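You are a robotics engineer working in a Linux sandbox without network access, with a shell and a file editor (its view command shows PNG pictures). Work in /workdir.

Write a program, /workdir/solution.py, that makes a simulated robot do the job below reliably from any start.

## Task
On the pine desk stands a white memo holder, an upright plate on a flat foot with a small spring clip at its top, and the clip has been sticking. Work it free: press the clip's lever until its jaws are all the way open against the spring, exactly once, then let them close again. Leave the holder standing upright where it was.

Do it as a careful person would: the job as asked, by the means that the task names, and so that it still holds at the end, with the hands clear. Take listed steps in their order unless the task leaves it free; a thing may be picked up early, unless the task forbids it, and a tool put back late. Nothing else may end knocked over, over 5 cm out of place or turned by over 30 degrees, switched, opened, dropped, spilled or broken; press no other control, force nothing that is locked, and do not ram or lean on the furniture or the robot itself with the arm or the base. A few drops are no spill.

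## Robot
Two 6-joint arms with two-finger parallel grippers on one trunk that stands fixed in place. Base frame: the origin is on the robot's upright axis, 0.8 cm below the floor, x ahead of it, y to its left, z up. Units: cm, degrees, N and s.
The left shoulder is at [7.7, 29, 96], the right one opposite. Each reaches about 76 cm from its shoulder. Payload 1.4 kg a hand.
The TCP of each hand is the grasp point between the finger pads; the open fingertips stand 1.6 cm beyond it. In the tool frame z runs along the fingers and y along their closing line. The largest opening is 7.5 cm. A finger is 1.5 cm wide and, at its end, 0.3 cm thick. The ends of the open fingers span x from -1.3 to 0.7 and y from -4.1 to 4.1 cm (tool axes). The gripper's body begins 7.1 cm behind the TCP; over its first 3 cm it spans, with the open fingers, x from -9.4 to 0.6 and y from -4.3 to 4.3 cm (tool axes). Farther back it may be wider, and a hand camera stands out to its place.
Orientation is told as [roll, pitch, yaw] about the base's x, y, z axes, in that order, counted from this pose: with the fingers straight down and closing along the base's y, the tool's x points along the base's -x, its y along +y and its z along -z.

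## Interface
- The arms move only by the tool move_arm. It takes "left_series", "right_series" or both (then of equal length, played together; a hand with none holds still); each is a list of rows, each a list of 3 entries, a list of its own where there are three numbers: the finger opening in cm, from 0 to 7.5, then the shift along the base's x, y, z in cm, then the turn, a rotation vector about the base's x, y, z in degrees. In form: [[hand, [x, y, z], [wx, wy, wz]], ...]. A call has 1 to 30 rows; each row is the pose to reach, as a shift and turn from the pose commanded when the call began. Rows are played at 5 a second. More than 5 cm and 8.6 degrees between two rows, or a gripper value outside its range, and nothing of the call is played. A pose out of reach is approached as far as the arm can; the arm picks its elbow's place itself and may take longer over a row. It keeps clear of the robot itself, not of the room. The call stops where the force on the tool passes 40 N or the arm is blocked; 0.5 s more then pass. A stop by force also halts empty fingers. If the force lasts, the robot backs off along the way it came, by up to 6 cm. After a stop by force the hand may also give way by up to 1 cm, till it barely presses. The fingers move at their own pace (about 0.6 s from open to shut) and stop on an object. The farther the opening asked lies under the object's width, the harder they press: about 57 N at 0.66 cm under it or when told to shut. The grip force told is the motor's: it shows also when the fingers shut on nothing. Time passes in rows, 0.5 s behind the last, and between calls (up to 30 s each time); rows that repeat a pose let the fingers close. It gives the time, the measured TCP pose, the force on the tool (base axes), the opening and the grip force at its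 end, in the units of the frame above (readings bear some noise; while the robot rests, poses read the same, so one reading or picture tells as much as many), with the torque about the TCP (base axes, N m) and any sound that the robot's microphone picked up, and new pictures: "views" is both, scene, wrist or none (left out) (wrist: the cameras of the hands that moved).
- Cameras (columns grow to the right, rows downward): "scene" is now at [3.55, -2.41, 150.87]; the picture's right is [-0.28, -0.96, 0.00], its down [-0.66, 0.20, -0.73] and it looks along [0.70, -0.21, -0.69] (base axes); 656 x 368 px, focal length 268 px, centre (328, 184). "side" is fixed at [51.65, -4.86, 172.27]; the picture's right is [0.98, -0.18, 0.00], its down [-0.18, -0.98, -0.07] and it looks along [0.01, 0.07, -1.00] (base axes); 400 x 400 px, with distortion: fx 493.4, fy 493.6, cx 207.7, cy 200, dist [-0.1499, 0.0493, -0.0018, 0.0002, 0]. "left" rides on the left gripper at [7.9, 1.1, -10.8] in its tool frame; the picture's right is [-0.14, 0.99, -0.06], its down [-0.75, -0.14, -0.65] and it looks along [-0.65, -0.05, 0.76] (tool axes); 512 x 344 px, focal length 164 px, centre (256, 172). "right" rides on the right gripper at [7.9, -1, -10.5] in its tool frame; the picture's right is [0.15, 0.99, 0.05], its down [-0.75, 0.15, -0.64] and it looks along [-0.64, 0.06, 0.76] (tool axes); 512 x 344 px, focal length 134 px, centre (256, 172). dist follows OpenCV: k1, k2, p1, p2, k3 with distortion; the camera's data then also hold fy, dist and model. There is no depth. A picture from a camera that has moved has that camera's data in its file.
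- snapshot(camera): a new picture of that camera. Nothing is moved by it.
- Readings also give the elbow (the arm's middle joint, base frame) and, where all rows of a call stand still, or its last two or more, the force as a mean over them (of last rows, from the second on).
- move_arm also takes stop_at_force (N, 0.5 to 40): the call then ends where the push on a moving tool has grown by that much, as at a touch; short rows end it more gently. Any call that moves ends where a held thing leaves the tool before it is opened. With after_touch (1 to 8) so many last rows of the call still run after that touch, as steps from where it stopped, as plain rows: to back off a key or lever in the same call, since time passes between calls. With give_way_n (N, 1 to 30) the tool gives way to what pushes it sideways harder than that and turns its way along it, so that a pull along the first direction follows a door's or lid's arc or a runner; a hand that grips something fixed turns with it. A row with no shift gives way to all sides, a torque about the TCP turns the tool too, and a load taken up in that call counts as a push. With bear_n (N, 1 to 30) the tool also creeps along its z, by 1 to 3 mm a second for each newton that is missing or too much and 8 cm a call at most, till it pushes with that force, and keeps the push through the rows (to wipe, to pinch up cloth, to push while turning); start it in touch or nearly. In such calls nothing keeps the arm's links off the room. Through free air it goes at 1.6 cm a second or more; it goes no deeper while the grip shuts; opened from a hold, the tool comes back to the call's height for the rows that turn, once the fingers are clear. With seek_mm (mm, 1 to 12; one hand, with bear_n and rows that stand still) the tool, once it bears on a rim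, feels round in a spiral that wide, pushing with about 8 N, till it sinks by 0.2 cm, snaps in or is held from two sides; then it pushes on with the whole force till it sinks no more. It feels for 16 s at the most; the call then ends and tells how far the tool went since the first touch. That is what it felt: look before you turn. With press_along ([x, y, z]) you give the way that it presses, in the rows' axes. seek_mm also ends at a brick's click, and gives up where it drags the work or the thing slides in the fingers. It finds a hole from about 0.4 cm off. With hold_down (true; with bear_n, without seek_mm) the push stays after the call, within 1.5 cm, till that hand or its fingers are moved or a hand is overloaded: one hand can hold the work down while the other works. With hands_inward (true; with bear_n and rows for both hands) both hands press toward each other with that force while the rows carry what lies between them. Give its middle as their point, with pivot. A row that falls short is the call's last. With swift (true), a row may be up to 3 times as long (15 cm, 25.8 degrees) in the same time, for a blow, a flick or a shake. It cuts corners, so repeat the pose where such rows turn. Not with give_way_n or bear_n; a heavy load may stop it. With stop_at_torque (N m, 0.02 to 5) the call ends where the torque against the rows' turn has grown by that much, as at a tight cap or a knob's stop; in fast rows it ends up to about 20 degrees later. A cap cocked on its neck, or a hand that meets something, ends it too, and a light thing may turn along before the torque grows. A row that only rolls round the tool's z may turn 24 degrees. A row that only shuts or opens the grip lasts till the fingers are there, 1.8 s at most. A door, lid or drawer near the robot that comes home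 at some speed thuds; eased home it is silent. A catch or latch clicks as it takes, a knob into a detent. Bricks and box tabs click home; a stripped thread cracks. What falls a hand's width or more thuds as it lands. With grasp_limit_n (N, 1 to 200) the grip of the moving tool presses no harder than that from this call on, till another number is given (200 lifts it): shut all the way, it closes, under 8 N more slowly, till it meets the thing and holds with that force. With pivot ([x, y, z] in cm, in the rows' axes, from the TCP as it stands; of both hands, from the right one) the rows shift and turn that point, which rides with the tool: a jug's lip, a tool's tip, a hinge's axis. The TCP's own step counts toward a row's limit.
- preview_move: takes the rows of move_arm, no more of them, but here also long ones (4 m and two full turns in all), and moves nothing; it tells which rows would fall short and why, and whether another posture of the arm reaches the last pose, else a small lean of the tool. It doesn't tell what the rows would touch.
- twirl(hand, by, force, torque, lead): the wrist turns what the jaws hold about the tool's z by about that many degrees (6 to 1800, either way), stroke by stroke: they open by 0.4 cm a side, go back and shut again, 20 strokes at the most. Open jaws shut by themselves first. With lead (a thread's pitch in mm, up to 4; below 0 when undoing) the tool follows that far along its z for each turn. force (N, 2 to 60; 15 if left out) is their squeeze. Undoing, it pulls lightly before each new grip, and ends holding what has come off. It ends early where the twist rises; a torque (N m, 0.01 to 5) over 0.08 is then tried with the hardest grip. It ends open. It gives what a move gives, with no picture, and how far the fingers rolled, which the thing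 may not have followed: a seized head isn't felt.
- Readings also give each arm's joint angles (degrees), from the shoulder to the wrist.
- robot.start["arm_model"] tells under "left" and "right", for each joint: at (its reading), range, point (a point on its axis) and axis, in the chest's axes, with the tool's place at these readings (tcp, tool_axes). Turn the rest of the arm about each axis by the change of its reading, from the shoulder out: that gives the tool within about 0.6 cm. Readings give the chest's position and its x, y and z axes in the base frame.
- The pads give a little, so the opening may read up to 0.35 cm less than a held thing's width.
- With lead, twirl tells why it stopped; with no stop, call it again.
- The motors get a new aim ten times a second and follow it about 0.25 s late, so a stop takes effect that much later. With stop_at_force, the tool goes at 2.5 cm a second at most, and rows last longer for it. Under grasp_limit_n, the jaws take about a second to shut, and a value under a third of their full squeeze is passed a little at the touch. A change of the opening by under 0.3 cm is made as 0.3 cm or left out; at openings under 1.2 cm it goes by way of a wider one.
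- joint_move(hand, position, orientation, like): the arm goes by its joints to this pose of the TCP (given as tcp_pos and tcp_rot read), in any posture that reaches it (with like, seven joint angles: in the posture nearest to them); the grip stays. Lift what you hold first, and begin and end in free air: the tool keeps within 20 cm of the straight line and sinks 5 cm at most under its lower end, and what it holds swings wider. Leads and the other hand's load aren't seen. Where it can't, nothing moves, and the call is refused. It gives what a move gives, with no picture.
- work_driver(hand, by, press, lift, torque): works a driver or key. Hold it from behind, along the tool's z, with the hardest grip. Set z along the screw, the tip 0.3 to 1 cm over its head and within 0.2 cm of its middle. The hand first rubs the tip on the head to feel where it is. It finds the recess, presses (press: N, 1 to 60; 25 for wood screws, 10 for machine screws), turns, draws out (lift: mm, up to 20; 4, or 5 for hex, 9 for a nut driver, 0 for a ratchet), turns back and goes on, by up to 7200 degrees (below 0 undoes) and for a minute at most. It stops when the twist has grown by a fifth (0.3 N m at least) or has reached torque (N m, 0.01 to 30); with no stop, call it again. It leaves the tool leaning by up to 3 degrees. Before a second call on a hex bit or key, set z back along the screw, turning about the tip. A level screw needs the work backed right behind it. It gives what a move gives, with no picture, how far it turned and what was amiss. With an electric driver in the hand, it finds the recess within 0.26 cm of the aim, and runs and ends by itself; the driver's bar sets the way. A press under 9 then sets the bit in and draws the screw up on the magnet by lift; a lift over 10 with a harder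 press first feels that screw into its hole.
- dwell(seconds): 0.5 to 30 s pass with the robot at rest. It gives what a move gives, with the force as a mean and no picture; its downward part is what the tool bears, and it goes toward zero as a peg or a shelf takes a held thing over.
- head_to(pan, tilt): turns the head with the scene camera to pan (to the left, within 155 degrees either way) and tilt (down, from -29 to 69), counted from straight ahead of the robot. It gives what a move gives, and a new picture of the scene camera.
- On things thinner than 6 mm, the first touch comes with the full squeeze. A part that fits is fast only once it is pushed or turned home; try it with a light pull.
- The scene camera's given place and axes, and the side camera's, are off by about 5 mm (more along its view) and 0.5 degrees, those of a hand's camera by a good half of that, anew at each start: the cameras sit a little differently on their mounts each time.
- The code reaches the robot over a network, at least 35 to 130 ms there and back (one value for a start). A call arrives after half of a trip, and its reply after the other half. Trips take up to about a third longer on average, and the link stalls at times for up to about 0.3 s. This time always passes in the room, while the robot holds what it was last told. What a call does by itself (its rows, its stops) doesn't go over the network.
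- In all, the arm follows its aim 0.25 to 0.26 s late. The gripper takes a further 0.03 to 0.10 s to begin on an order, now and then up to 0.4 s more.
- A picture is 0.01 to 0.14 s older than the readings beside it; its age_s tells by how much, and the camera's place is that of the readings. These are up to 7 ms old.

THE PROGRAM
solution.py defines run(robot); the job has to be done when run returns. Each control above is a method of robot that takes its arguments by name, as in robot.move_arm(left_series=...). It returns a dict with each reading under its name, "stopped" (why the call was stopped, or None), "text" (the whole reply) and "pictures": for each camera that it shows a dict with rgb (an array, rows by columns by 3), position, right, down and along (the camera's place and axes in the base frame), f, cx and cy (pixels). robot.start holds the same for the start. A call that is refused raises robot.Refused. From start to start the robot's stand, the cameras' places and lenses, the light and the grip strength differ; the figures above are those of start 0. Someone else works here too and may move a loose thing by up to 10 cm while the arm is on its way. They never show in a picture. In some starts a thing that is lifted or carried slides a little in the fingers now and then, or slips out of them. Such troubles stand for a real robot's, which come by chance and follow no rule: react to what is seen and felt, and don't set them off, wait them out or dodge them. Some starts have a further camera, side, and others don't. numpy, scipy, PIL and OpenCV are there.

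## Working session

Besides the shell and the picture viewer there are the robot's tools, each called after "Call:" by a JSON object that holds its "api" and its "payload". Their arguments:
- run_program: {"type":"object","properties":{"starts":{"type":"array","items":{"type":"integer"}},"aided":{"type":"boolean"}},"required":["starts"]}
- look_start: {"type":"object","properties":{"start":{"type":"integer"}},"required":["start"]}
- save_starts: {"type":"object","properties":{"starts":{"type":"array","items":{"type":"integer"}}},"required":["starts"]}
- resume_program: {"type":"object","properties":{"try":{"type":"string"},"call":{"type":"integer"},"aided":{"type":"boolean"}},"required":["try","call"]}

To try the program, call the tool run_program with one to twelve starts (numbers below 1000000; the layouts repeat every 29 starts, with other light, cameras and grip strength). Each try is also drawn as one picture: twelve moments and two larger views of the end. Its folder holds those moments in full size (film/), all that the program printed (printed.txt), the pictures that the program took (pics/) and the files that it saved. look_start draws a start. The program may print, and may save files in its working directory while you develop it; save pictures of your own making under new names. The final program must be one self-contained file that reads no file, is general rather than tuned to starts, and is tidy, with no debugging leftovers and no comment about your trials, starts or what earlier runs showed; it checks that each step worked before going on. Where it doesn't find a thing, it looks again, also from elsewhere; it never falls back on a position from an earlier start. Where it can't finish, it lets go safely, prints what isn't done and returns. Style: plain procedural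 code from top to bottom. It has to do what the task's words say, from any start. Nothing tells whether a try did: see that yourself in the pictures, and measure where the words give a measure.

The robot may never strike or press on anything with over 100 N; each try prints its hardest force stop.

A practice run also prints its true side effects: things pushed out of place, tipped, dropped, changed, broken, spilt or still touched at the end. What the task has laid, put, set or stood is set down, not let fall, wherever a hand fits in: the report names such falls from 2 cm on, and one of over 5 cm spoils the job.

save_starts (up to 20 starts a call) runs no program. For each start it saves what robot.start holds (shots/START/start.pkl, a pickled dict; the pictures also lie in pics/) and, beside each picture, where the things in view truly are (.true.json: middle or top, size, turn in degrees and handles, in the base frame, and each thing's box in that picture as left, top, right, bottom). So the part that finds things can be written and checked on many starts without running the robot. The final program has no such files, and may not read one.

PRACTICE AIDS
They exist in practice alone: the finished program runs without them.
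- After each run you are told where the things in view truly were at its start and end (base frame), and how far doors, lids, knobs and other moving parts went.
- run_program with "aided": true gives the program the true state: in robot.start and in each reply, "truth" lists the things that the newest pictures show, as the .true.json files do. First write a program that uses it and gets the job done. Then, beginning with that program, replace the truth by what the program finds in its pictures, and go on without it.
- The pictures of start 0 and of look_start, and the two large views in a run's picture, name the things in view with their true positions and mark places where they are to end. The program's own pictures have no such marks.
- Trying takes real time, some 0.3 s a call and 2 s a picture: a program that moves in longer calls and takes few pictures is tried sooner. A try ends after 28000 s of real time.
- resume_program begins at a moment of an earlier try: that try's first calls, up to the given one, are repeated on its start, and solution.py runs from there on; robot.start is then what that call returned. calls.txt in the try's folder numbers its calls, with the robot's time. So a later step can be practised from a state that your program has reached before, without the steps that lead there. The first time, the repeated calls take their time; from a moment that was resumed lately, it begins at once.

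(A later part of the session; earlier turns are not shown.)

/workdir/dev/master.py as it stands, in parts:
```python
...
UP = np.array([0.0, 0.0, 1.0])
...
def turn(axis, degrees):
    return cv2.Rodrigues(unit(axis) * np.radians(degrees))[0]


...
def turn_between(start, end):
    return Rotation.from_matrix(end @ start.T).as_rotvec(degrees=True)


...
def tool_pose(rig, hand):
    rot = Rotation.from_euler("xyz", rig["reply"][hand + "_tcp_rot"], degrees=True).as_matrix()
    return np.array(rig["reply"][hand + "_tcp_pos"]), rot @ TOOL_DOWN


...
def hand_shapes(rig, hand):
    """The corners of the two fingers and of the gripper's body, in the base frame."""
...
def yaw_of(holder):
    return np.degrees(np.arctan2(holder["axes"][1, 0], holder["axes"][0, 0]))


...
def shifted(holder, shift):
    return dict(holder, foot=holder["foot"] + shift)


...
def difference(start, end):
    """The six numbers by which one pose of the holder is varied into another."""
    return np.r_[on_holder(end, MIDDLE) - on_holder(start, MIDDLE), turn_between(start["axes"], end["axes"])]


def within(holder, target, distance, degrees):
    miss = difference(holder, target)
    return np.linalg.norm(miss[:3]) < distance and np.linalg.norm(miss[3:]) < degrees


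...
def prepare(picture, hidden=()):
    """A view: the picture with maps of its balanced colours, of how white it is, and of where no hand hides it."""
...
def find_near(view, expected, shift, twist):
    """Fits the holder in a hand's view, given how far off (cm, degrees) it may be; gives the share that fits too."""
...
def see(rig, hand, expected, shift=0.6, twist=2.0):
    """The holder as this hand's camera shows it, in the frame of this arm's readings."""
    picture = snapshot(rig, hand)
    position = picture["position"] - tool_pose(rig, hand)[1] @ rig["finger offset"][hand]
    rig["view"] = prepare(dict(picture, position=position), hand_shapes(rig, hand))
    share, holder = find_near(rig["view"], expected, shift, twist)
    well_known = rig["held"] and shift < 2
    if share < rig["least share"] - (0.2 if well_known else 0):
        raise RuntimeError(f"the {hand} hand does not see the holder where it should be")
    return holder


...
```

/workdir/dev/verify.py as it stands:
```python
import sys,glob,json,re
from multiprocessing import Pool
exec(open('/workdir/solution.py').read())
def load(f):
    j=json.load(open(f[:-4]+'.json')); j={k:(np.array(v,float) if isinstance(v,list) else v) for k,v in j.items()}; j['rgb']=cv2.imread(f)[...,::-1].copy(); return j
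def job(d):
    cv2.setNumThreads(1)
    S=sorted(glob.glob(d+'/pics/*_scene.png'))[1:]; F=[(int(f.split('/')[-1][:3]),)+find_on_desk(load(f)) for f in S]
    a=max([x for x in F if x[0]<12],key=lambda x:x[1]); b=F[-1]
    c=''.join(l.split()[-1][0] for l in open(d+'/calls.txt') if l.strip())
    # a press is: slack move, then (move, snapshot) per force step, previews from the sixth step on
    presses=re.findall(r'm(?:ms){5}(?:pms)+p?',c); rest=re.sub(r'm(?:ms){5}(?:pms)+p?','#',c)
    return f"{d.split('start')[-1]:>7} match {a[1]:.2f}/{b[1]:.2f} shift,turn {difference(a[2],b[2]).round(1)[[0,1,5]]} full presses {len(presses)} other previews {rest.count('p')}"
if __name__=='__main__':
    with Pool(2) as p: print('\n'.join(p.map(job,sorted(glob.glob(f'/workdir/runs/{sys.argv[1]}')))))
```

```bash
cd /workdir/dev; python verify.py '038_*'; for n in 775274 527283; do ls ../runs/038_start$n/pics/*.png | xargs -n1 basename | tr '\n' ' ' | sed 's/.png//g'; echo; done
```

```text
 128508 match 0.97/0.97 shift,turn [-0.7 -0.4 -0.3] full presses 1 other previews 0
 149957 match 0.97/0.95 shift,turn [-0.   0.  -5.2] full presses 1 other previews 0
 183538 match 0.98/0.98 shift,turn [-0.2  0.7 -1.7] full presses 1 other previews 0
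 435190 match 0.97/0.98 shift,turn [-0.6 -0.7 -1. ] full presses 1 other previews 0
 443269 match 0.95/0.93 shift,turn [-0.5 -0.2 -1.8] full presses 1 other previews 0
 487185 match 0.95/0.93 shift,turn [-0.4 -0.1 10.2] full presses 1 other previews 0
 494706 match 0.97/0.97 shift,turn [-0.7 -0.1 16.3] full presses 1 other previews 0
 527283 match 0.91/0.90 shift,turn [ 0.7  0.  -1.4] full presses 1 other previews 0
 694678 match 0.97/0.97 shift,turn [-0.3 -0.4 14. ] full presses 1 other previews 0
 750163 match 0.95/0.96 shift,turn [-0.5 -0.1 -3.9] full presses 1 other previews 0
 775274 match 0.96/0.97 shift,turn [ 0.3 -0.1 -0.7] full presses 1 other previews 0
 803988 match 0.92/0.92 shift,turn [-0.1 -0.6  1.1] full presses 1 other previews 0
000_left 000_right 000_scene 000_side 002_scene 004_right 007_right 011_right 013_right 014_right 017_right 020_right 024_scene 026_right 028_right 032_right 034_right 035_right 038_right 043_right 048_right 053_right 056_right 061_right 064_right 066_left 069_left 073_left 075_left 079_left 081_left 084_left 086_left 089_left 092_left 094_left 096_left 099_left 102_left 105_left 109_left 113_left 118_right 120_right 129_scene 
000_left 000_right 000_scene 000_side 002_scene 004_left 006_left 011_left 013_left 014_left 017_left 019_left 022_left 027_left 031_left 033_right 036_right 040_right 042_right 046_right 049_right 052_left 063_scene 065_left 067_left 071_left 073_left 074_left 077_left 079_left 083_left 088_left 090_left 092_right 095_right 099_right 101_right 104_right 107_right 109_right 111_right 115_right 117_right 119_right 123_right 126_right 128_right 131_right 133_right 135_right 139_right 142_right 145_right 149_right 154_left 157_left 165_scene 
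```

```bash
cd /workdir/runs; python -c "
from PIL import Image
fs=['038_start775274/pics/%s.png'%k for k in ('017_right','020_right','043_right')]+['038_start527283/pics/%s.png'%k for k in ('031_left','049_right','052_left')]
W=Image.new('RGB',(1536,688))
for k,f in enumerate(fs): W.paste(Image.open(f).convert('RGB'),((k%3)*512,(k//3)*344))
W.save('/tmp/a.png')"
```

```text
(no output)
```

View /tmp/a.png

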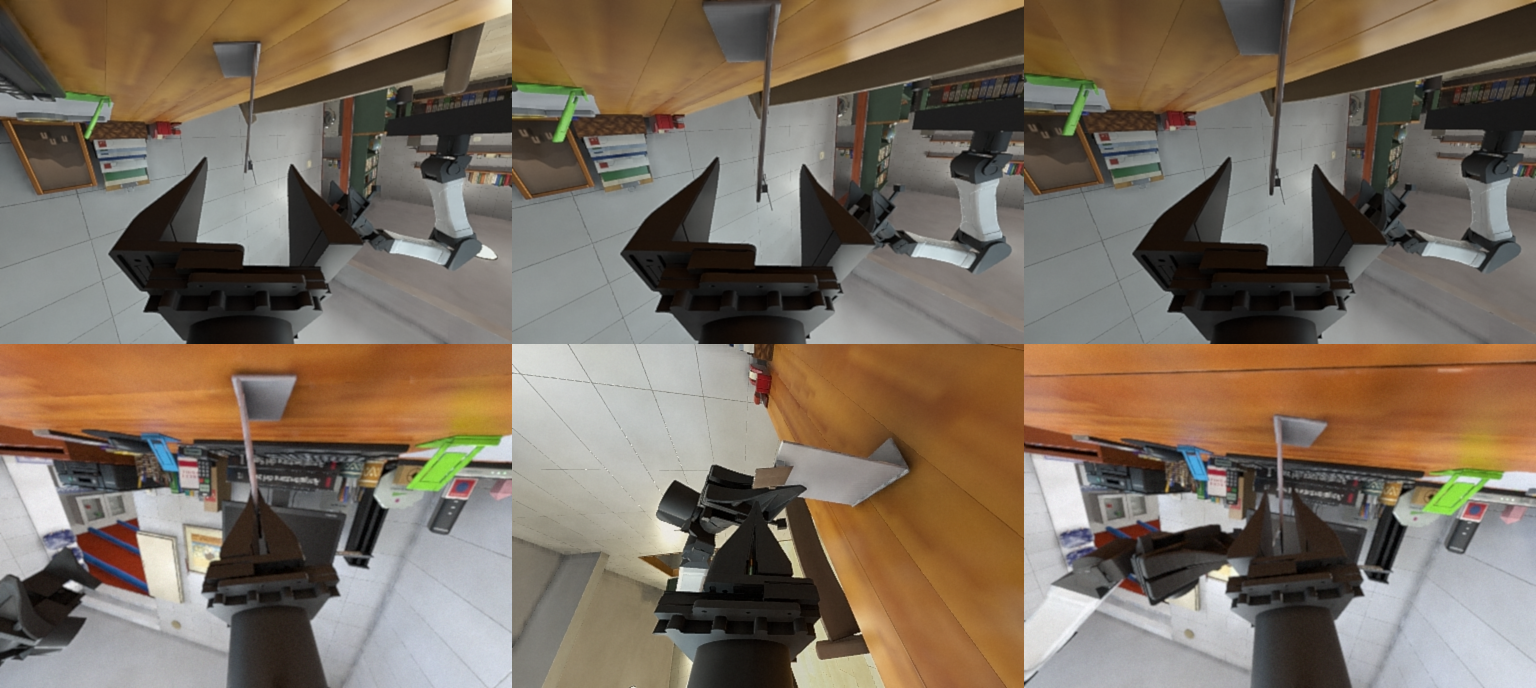

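```bash
cd /workdir/dev; cat shares.py; cat master.py devlog.py > ../solution.py
```

```text
import pickle,glob,numpy as np,collections
D=collections.defaultdict(list)
for f in sorted(glob.glob('/workdir/runs/02[3-9]_*/log.pkl')+glob.glob('/workdir/runs/03*_*/log.pkl')):
    L=pickle.load(open(f,'rb'))
    for r in L:
        if r['tag']=='near':
            cam=next(iter(r['pictures'])); w=r['last'][cam+'_grip_width']
            kind='open' if w>1 else 'held' if w>0.1 else 'press'
            D[kind,tuple(r['prior'])].append((round(r['share'],2),f.split('/')[3]))
for k,v in sorted(D.items()): print(k,len(v),'median',np.median([x[0] for x in v]),[(float(a),b[:3]+'_'+b[9:]) for a,b in sorted(v)[:5]])
```

Call:
{"api": "run_program", "payload": {"starts": [775274,527283], "aided": true}}

```text
start 775274: the program ran to its end; ended at 152 s after 102 calls; force stops 0; side effects: none; picture: runs/039_start775274/film.png
truly, at the start (base frame, cm): memo holder jaw middle [63.1, -2.8, 88.5], turned to -0.0 degrees (shut 0.0, open 25.0); blue phone stand back rest middle [54.2, -30.6, 79.4], turned to 27.0 degrees (shut 10.0, open 84.0); blue phone stand middle [54.2, -30.7, 75.4], turned -174.0 degrees; mouse middle [41.4, -43.9, 76.8], turned -154.0 degrees; mouse pad middle [41.4, -42.9, 74.9], turned -179.0 degrees; memo holder middle [64.0, -2.9, 81.6], turned -99.0 degrees; mouse left button middle [43.6, -46.0, 77.8], slid to -0.0 (shut 0.0, open 0.2); mouse right button middle [41.6, -46.9, 77.8], slid to -0.0 (shut 0.0, open 0.2); pine desk right first drawer middle [33.8, -38.8, 63.7], slid to 0.0 (shut 0.0, open 40.0); keyboard number pad three key middle [65.2, -29.5, 76.7], slid to -0.0 (shut 0.0, open 0.3); keyboard number pad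 zero key middle [66.9, -25.6, 76.7], slid to -0.0 (shut 0.0, open 0.3)
truly, at the end (base frame, cm): memo holder jaw middle [63.0, -3.2, 88.5], turned to -0.0 degrees (shut 0.0, open 25.0); blue phone stand back rest middle [54.2, -30.6, 79.4], turned to 27.0 degrees (shut 10.0, open 84.0); mouse middle [41.4, -43.9, 76.8], turned -154.0 degrees; blue phone stand middle [54.2, -30.7, 75.4], turned -174.0 degrees; mouse pad middle [41.4, -42.9, 74.9], turned -179.0 degrees; mouse right button middle [41.6, -46.9, 77.8], slid to -0.0 (shut 0.0, open 0.2); answering machine page key middle [59.6, -40.5, 78.2], slid to -0.0 (shut 0.0, open 0.2); cordless phone end key middle [63.5, -44.2, 85.5], slid to -0.0 (shut 0.0, open 0.1); answering machine erase key middle [61.9, -39.2, 78.2], slid to -0.0 (shut 0.0, open 0.2); cordless phone three key middle [63.2, -44.3, 83.5], slid to -0.0 (shut 0.0, open 0.1); cordless phone call key middle [65.4, -43.0, 85.5], slid to -0.0 (shut 0.0, open 0.1); cordless phone two key middle [64.4, -43.6, 83.5], slid to -0.0 (shut 0.0, open 0.1); cordless phone six key middle [63.2, -44.3, 82.2], slid to -0.0 (shut 0.0, open 0.1); answering machine play key middle [64.1, -37.9, 78.2], slid to -0.0 (shut 0.0, open 0.2); keyboard number pad three key middle [65.2, -29.5, 76.7], slid to -0.0 (shut 0.0, open 0.3); cordless phone five key middle [64.4, -43.6, 82.2], slid to -0.0 (shut 0.0, open 0.1)
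truly, parts that move: memo holder jaw turns from 0 (shut) to 25 (open) degrees: -0 at the start, -0 to 25 on the way, -0 at the end; blue phone stand back rest turns from 10 (shut) to 84 (open) degrees: 27 at the start, 27 to 27 on the way, 27 at the end; mouse left button slides from 0 (shut) to 2 (open) mm: -0 at the start, -0 to -0 on the way, -0 at the end; mouse right button slides from 0 (shut) to 2 (open) mm: -0 at the start, -0 to -0 on the way, -0 at the end; pine desk right first drawer slides from 0 (shut) to 400 (open) mm: 0 at the start, 0 to 0 on the way, 0 at the end; keyboard number pad three key slides from 0 (shut) to 3 (open) mm: -0 at the start, -0 to -0 on the way, -0 at the end; keyboard number pad zero key slides from 0 (shut) to 3 (open) mm: -0 at the start, -0 to -0 on the way, -0 at the end; keyboard number pad two key slides from 0 (shut) to 3 (open) mm: -0 at the start, -0 to -0 on the way, -0 at the end
Trouble: the right hand does not see the holder where it should be
Done.
[off [-0.1  0.1  0. ]] [off [-0.   0.1 -0.2]] [plan right 20.0 0 [-0. -5.] 30] [finger [-0.1  0.2  0.5] 30] [grip 2.6 3.7 1.22] 1:-0.0/3.2/-0.0/x-0.2 3:6.5/11.0/0.0 5:11.3/15.6/-0.0 7:18.1/22.4/0.0 <thud> 10:25.0/30.1/-0.0 13:25.0/30.3/-0.0 16:25.0/31.0/-0.0 19:25.0/29.9/0.0/x-0.2 [shut 0] [-0.2 -0.4  0.8] min share 0.55

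start 527283: the program ran to its end; ended at 140 s after 87 calls; force stops 0; side effects: none; picture: runs/039_start527283/film.png
truly, at the start (base frame, cm): memo holder jaw middle [68.7, -3.9, 88.7], turned to -0.0 degrees (shut 0.0, open 25.0); blue phone stand back rest middle [59.5, -32.7, 80.3], turned to 27.0 degrees (shut 10.0, open 84.0); blue phone stand middle [59.5, -32.7, 76.3], turned -134.0 degrees; memo holder middle [68.5, -3.0, 82.1], turned 11.0 degrees; mouse middle [52.1, -45.0, 77.7], turned -111.0 degrees; mouse pad middle [51.4, -44.2, 75.8], turned -136.0 degrees
truly, at the end (base frame, cm): memo holder jaw middle [68.5, -3.8, 88.7], turned to -0.0 degrees (shut 0.0, open 25.0); blue phone stand back rest middle [59.5, -32.7, 80.3], turned to 27.0 degrees (shut 10.0, open 84.0); mouse middle [52.1, -45.0, 77.7], turned -111.0 degrees; blue phone stand middle [59.5, -32.7, 76.3], turned -134.0 degrees; mouse left button middle [55.1, -44.9, 78.6], slid to -0.0 (shut 0.0, open 0.2); mouse pad middle [51.4, -44.2, 75.8], turned -136.0 degrees; mouse right button middle [54.3, -47.0, 78.6], slid to -0.0 (shut 0.0, open 0.2); answering machine page key middle [65.6, -40.2, 79.1], slid to -0.0 (shut 0.0, open 0.2); address book middle [37.7, -55.9, 76.2], turned -131.0 degrees; cordless phone end key middle [69.7, -43.6, 86.4], slid to -0.0 (shut 0.0, open 0.1); answering machine erase key middle [67.8, -38.8, 79.1], slid to -0.0 (shut 0.0, open 0.2); pine desk right first drawer middle [39.8, -40.1, 64.5], slid to 0.0 (shut 0.0, open 40.0); cordless phone call key middle [71.5, -42.4, 86.4], slid to -0.0 (shut 0.0, open 0.1); keyboard number pad three key middle [70.5, -28.9, 77.6], slid to -0.0 (shut 0.0, open 0.3); answering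 machine play key middle [70.0, -37.3, 79.1], slid to -0.0 (shut 0.0, open 0.2); cordless phone middle [71.3, -43.9, 84.6], turned -146.0 degrees
truly, parts that move: memo holder jaw turns from 0 (shut) to 25 (open) degrees: -0 at the start, -0 to 25 on the way, -0 at the end; blue phone stand back rest turns from 10 (shut) to 84 (open) degrees: 27 at the start, 27 to 27 on the way, 27 at the end; mouse left button slides from 0 (shut) to 2 (open) mm: -0 at the start, -0 to -0 on the way, -0 at the end; mouse right button slides from 0 (shut) to 2 (open) mm: -0 at the start, -0 to -0 on the way, -0 at the end; answering machine page key slides from 0 (shut) to 2 (open) mm: -0 at the start, -0 to -0 on the way, -0 at the end; cordless phone end key slides from 0 (shut) to 1 (open) mm: -0 at the start, -0 to -0 on the way, -0 at the end; answering machine erase key slides from 0 (shut) to 2 (open) mm: -0 at the start, -0 to -0 on the way, -0 at the end; pine desk right first drawer slides from 0 (shut) to 400 (open) mm: 0 at the start, 0 to 0 on the way, 0 at the end
Done.
[off [-0.1 -0.   0.5]] [plan left 25.0 0 [  0. -70.] 30] [finger [-0.6 -0.1  0.6] 30] [grip 2.9 3.3 0.47] 1:-0.0/-0.2/-0.1/x0.2 3:3.7/5.1/0.0 5:9.5/7.6/-0.1 7:15.0/15.0/0.0 <thud> 10:24.3/25.7/-0.0 13:25.0/26.2/-0.1 16:25.0/26.9/-0.0 19:25.0/25.6/0.0/x0.2 [shut 4] [-0.2  0.  -0.8] min share 0.71
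```

```bash
cd /workdir/dev; cp solution_v038.py ../solution.py; python - <<'E'
import pickle,glob,re,numpy as np
G={}; exec(open('master.py').read(),G); globals().update(G)
for d in sorted(glob.glob('/workdir/runs/039_*')):
  print(d)
  for e in [e for e in pickle.load(open(d+'/log.pkl','rb')) if e['tag']=='near']:
    (c,p),=e['pictures'].items(); h=e['holder']
    print(' ',e['n'],c,round(e['share'],2),e['prior'],difference(e['expected'],h).round(1),e['last'][c+'_grip_width'])
E
```

```text
/workdir/runs/039_start527283
  12 left 0.95 (2.2, 5) [-0.8 -1.4  1.5 -1.7 -3.1  0.2] 7.49
  14 left 0.75 (1.2, 3) [-0.7  0.7 -0.1 -0.6  1.1 -1.7] 7.49
  16 left 0.92 (0.8, 2.0) [0.1 0.  0.1 0.3 0.3 0.9] 7.49
  20 left 0.85 (0.8, 2.0) [-0.2 -0.   0.3  0.5 -0.8 -0.5] 7.49
  22 left 0.72 (0.8, 2.0) [-0.4 -0.3 -0.1 -0.4  0.1 -0.1] 7.49
  24 left 0.89 (0.8, 2.0) [-0.  -0.  -0.   0.3 -0.1 -0.2] 7.49
  28 left 0.97 (0.6, 3) [-0.   0.1  0.  -0.4  0.3  0.8] 0.29
  31 left 0.89 (0.6, 3) [-0.1  0.1  0.   0.  -0.4  0.4] 0.29
  43 right 0.84 (2.2, 5) [ 0.3  1.6 -0.3 -1.9  3.8 -1.4] 0.0
  45 right 0.71 (0.6, 2.0) [-0.4  0.   0.  -0.1  0.   0.3] 0.0
  47 right 0.79 (0.6, 2.0) [-0.1 -0.1  0.   0.1 -0.5  0.1] 0.0
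  49 right 0.77 (0.6, 2.0) [-0.   0.   0.1 -0.1  0.2 -0.3] 0.0
  52 right 0.77 (0.6, 2.0) [ 0.   0.1 -0.  -0.1 -0.1  0.2] 0.0
  54 right 0.78 (0.6, 2.0) [ 0.   0.  -0.1  0.1  0.1 -0.1] 0.0
  56 right 0.78 (0.6, 2.0) [ 0.2 -0.   0.  -0.3 -0.4 -0.4] 0.0
  58 right 0.77 (0.6, 2.0) [-0.  -0.  -0.1 -0.1 -0.4  0.4] 0.0
  60 right 0.79 (0.6, 2.0) [ 0.1 -0.1  0.   0.1 -0.3 -0.3] 0.0
  63 right 0.79 (0.6, 2.0) [ 0.   0.  -0.   0.  -0.1 -0. ] 0.0
  66 right 0.76 (0.6, 2.0) [-0.  -0.   0.   0.  -0.1 -0. ] 0.0
  69 right 0.8 (0.6, 2.0) [ 0.   0.1 -0.1 -0.1 -0.2  0.2] 0.0
  72 right 0.81 (1.0, 3) [-0.2 -0.7  0.2 -1.2 -0.2 -1.9] 0.0
  76 left 0.8 (0.6, 3) [ 0.1 -0.1 -0.   1.2  0.9  0.2] 0.29
  78 left 0.97 (0.6, 3) [ 0.   0.   0.   0.2 -1.5 -0.4] 0.29
  80 left 0.94 (0.6, 3) [ 0.1  0.   0.  -0.2  0.1 -0.1] 0.29
/workdir/runs/039_start775274
  12 right 0.91 (2.2, 5) [-0.5 -0.   1.1  0.9 -1.1 -1.2] 7.5
  14 right 0.83 (1.2, 3) [ 0.2 -0.4 -0.1 -0.  -0.3  1. ] 7.5
  18 right 0.72 (0.8, 2.0) [-0.2 -0.4 -0.  -0.1 -0.   0.7] 7.5
  22 right 0.55 (0.8, 2.0) [-0.  -0.  -0.1 -0.   0.  -0.2] 7.5
  35 right 0.89 (2.2, 5) [-0.3  0.2  0.8  1.  -1.  -1.1] 7.5
  37 right 0.7 (1.2, 3) [-0.6 -0.6 -0.4 -0.3 -0.3  2.9] 7.5
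  39 right 0.77 (0.8, 2.0) [ 0.6  0.2  0.6  0.1 -0.5 -1. ] 7.5
  41 right 0.71 (0.8, 2.0) [-0.2 -0.  -0.1 -0.   0.2 -0.6] 7.5
  45 right 0.64 (0.6, 3) [ 0.1 -0.1  0.  -0.   0.1  1. ] 0.32
  47 right 0.75 (0.6, 3) [ 0.   0.3 -0.1 -0.1 -1.5  0.9] 0.32
  59 left 0.88 (2.2, 5) [ 0.4 -0.4 -0.3 -1.1 -0.  -1.6] 0.0
  61 left 0.87 (0.6, 2.0) [ 0.2  0.3 -0.   0.  -0.1  0.1] 0.0
  63 left 0.86 (0.6, 2.0) [-0.  -0.  -0.   0.   0.  -0.1] 0.0
  65 left 0.89 (0.6, 2.0) [-0.   0.   0.  -0.1 -0.   0.1] 0.0
  68 left 0.91 (0.6, 2.0) [ 0.   0.   0.   0.   0.  -0.1] 0.0
  70 left 0.92 (0.6, 2.0) [-0.  -0.  -0.  -0.   0.3 -0.1] 0.0
  72 left 0.92 (0.6, 2.0) [ 0.   0.   0.   0.1  0.  -0. ] 0.0
  74 left 0.91 (0.6, 2.0) [-0.  -0.  -0.  -0.1  0.3 -0.1] 0.0
  76 left 0.88 (0.6, 2.0) [ 0.1  0.1 -0.  -0.  -0.1 -0.2] 0.0
  79 left 0.89 (0.6, 2.0) [ 0.1  0.  -0.  -0.  -0.1  0.1] 0.0
  82 left 0.91 (0.6, 2.0) [ 0.1  0.   0.  -0.   0.  -0.2] 0.0
  85 left 0.91 (0.6, 2.0) [ 0.  -0.  -0.  -0.1  0.1 -0. ] 0.0
  87 left 0.94 (1.0, 3) [-0.6  0.2  0.1 -0.1  0.5  0.2] 0.0
  91 right 0.68 (0.6, 3) [-0.   0.1 -0.1  0.  -0.3  0.3] 0.32
  93 right 0.65 (0.6, 3) [ 0.1  0.1 -0.   0.4  0.1 -1.3] 0.32
  95 right 0.64 (0.6, 3) [-0.1  0.  -0.   0.  -0.6  1.2] 0.32
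```

```bash
cd /workdir/dev; python - <<'E'
import pickle,glob,json,numpy as np
G={}; exec(open('master.py').read(),G); globals().update(G)
def load(f):
    j=json.load(open(f[:-4]+'.json')); j={k:(np.array(v,float) if isinstance(v,list) else v) for k,v in j.items()}; j['rgb']=cv2.imread(f)[...,::-1].copy(); return j
L=[e for e in pickle.load(open('/workdir/runs/039_start527283/log.pkl','rb')) if e['tag']=='near']
e=[x for x in L if x['n']==31][0]; P=e['pictures']['left']
rig={'reply':e['last']}; tp,tr=tool_pose(rig,'left')
C=lambda p:np.array([p['right'],p['down'],p['along']]).T
def view(name,width):
    p=load(f'/workdir/runs/038_start527283/pics/{name}.png'); R=C(p)@C(P).T
    rig['reply']=dict(e['last'],left_grip_width=width)
    sh=[p['position']+(s-P['given'])@R.T for s in hand_shapes(rig,'left')]
    print(name,'tcp',(p['position']+R@(tp-P['given'])).round(2),p['position'],p['along'])
    return prepare(dict(p,position=p['position']+R@(P['position']-P['given'])),sh)
h0=[x for x in L if x['n']==24][0]['holder']
for n,w in (('022_left',7.5),('027_left',.3)):
    s,h=find_near(view(n,w),h0,0.8,3); print(s,h['foot'].round(2),turn_between(turn(UP,yaw_of(h)),h['axes']).round(1))
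s,h=find_near(view('031_left',0.3),e['holder'],1.0,3); print(s,h['foot'].round(2),turn_between(turn(UP,yaw_of(h)),h['axes']).round(1))
v=view('052_left',2.5)
for a in ((0.6,3),(1.0,3),(1.2,4),(1.2,5),(1.5,6)):
    s,g=find_near(v,h,*a); print(a,round(s,2),difference(h,g).round(1))
E
```

```text
022_left tcp [64.89 -5.14 86.3 ] [51.89 -7.49 83.08] [0.9288 0.1698 0.3293]
0.7638888888888888 [68.44 -4.4  76.81] [-1.8 -2.5 -0. ]
027_left tcp [65.05 -5.24 86.44] [52.09 -7.69 83.14] [0.9254 0.1776 0.3349]
0.979381443298969 [68.49 -4.42 76.82] [-2.  -2.2 -0. ]
031_left tcp [67.17 -1.34 86.66] [60.4   9.92 83.17] [ 0.4827 -0.8036  0.3482]
0.8541666666666666 [69.4  -3.99 77.06] [-1.  -0.3 -0. ]
052_left tcp [66.14 -1.06 84.48] [59.21 10.3  81.69] [ 0.5009 -0.8125  0.2981]
(0.6, 3) 0.58 [-0.3  0.   0.1  1.3 -1.9 -0.3]
(1.0, 3) 0.6 [-0.3  0.   0.1  1.3 -1.9 -0.3]
(1.2, 4) 0.65 [-0.3 -0.1  0.1  1.2 -2.5 -0.6]
(1.2, 5) 0.62 [-0.3 -0.1  0.1  1.3 -2.7 -0.6]
(1.5, 6) 0.6 [-0.3 -0.1  0.1  1.3 -2.8 -0.6]
```

```bash
cd /workdir/dev; cat > falsepos.py <<'E'
import pickle,glob,numpy as np
from multiprocessing import Pool
exec(open('master.py').read())
def job(f):
    cv2.setNumThreads(1); rng=np.random.default_rng(abs(hash(f))%1000); out=[]
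    for e in pickle.load(open(f,'rb')):
        if e['tag']!='near' or e['prior'][0]>2: continue
        (c,p),=e['pictures'].items()
        if e['last'][c+'_grip_width']<1 or len(out)>=6: continue
        v=prepare(p,hand_shapes({'reply':e['last']},c))
        for _ in range(2):
            a=rng.uniform(0,6.28); ex=shifted(e['holder'],rng.uniform(3,10)*np.array([np.cos(a),np.sin(a),0]))
            try: s,h=find_near(v,ex,*e['prior'])
            except Exception as x: print('exc',repr(x)); continue
            out.append((s,within(h,ex,0.5,3),within(h,e['holder'],1.2,8)))
    return out
if __name__=='__main__':
    F=sorted(glob.glob('/workdir/runs/02[45]_*/log.pkl')+glob.glob('/workdir/runs/03[79]_*/log.pkl'))
    with Pool(2) as p: R=np.array(sum(p.map(job,F),[]),float)
    bad=R[R[:,2]==0]; print(len(R),'true found',int(R[:,2].sum()),'false shares',np.percentile(bad[:,0],[50,90,100]).round(2),'false & at expected',np.sort(bad[bad[:,1]==1,0]).round(2))
E
time python falsepos.py
```

```text
162 true found 35 false shares [0.43 0.75 0.89] false & at expected [0.08 0.08 0.09 0.12 0.12 0.14 0.14 0.15 0.2  0.21 0.26]
real	1m42.300s
user	2m57.513s
sys	0m6.639s
```

```bash
cd /workdir/dev; python - <<'E'
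s=open('master.py').read()
old='well_known = rig["held"] and shift < 2'
new='well_known = shift < 2 and (rig["held"] or within(holder, expected, 0.5, 3))'
assert old in s; open('master.py','w').write(s.replace(old,new))
E
grep -v 'TRACE(' master.py > ../solution.py; grep -c TRACE ../solution.py; awk 'length>120' ../solution.py; python mock.py 5 17 2>&1 | tail -5; diff solution_v038.py ../solution.py; cp ../solution.py solution_v040.py
```

```text
0
Not done: the jaws were not seen shut again
ok 5 87 calls 552 rows
Not done: the jaws were not found to be all the way open
ok 17 75 calls 368 rows
584c584
<     well_known = rig["held"] and shift < 2
---
>     well_known = shift < 2 and (rig["held"] or within(holder, expected, 0.5, 3))
```

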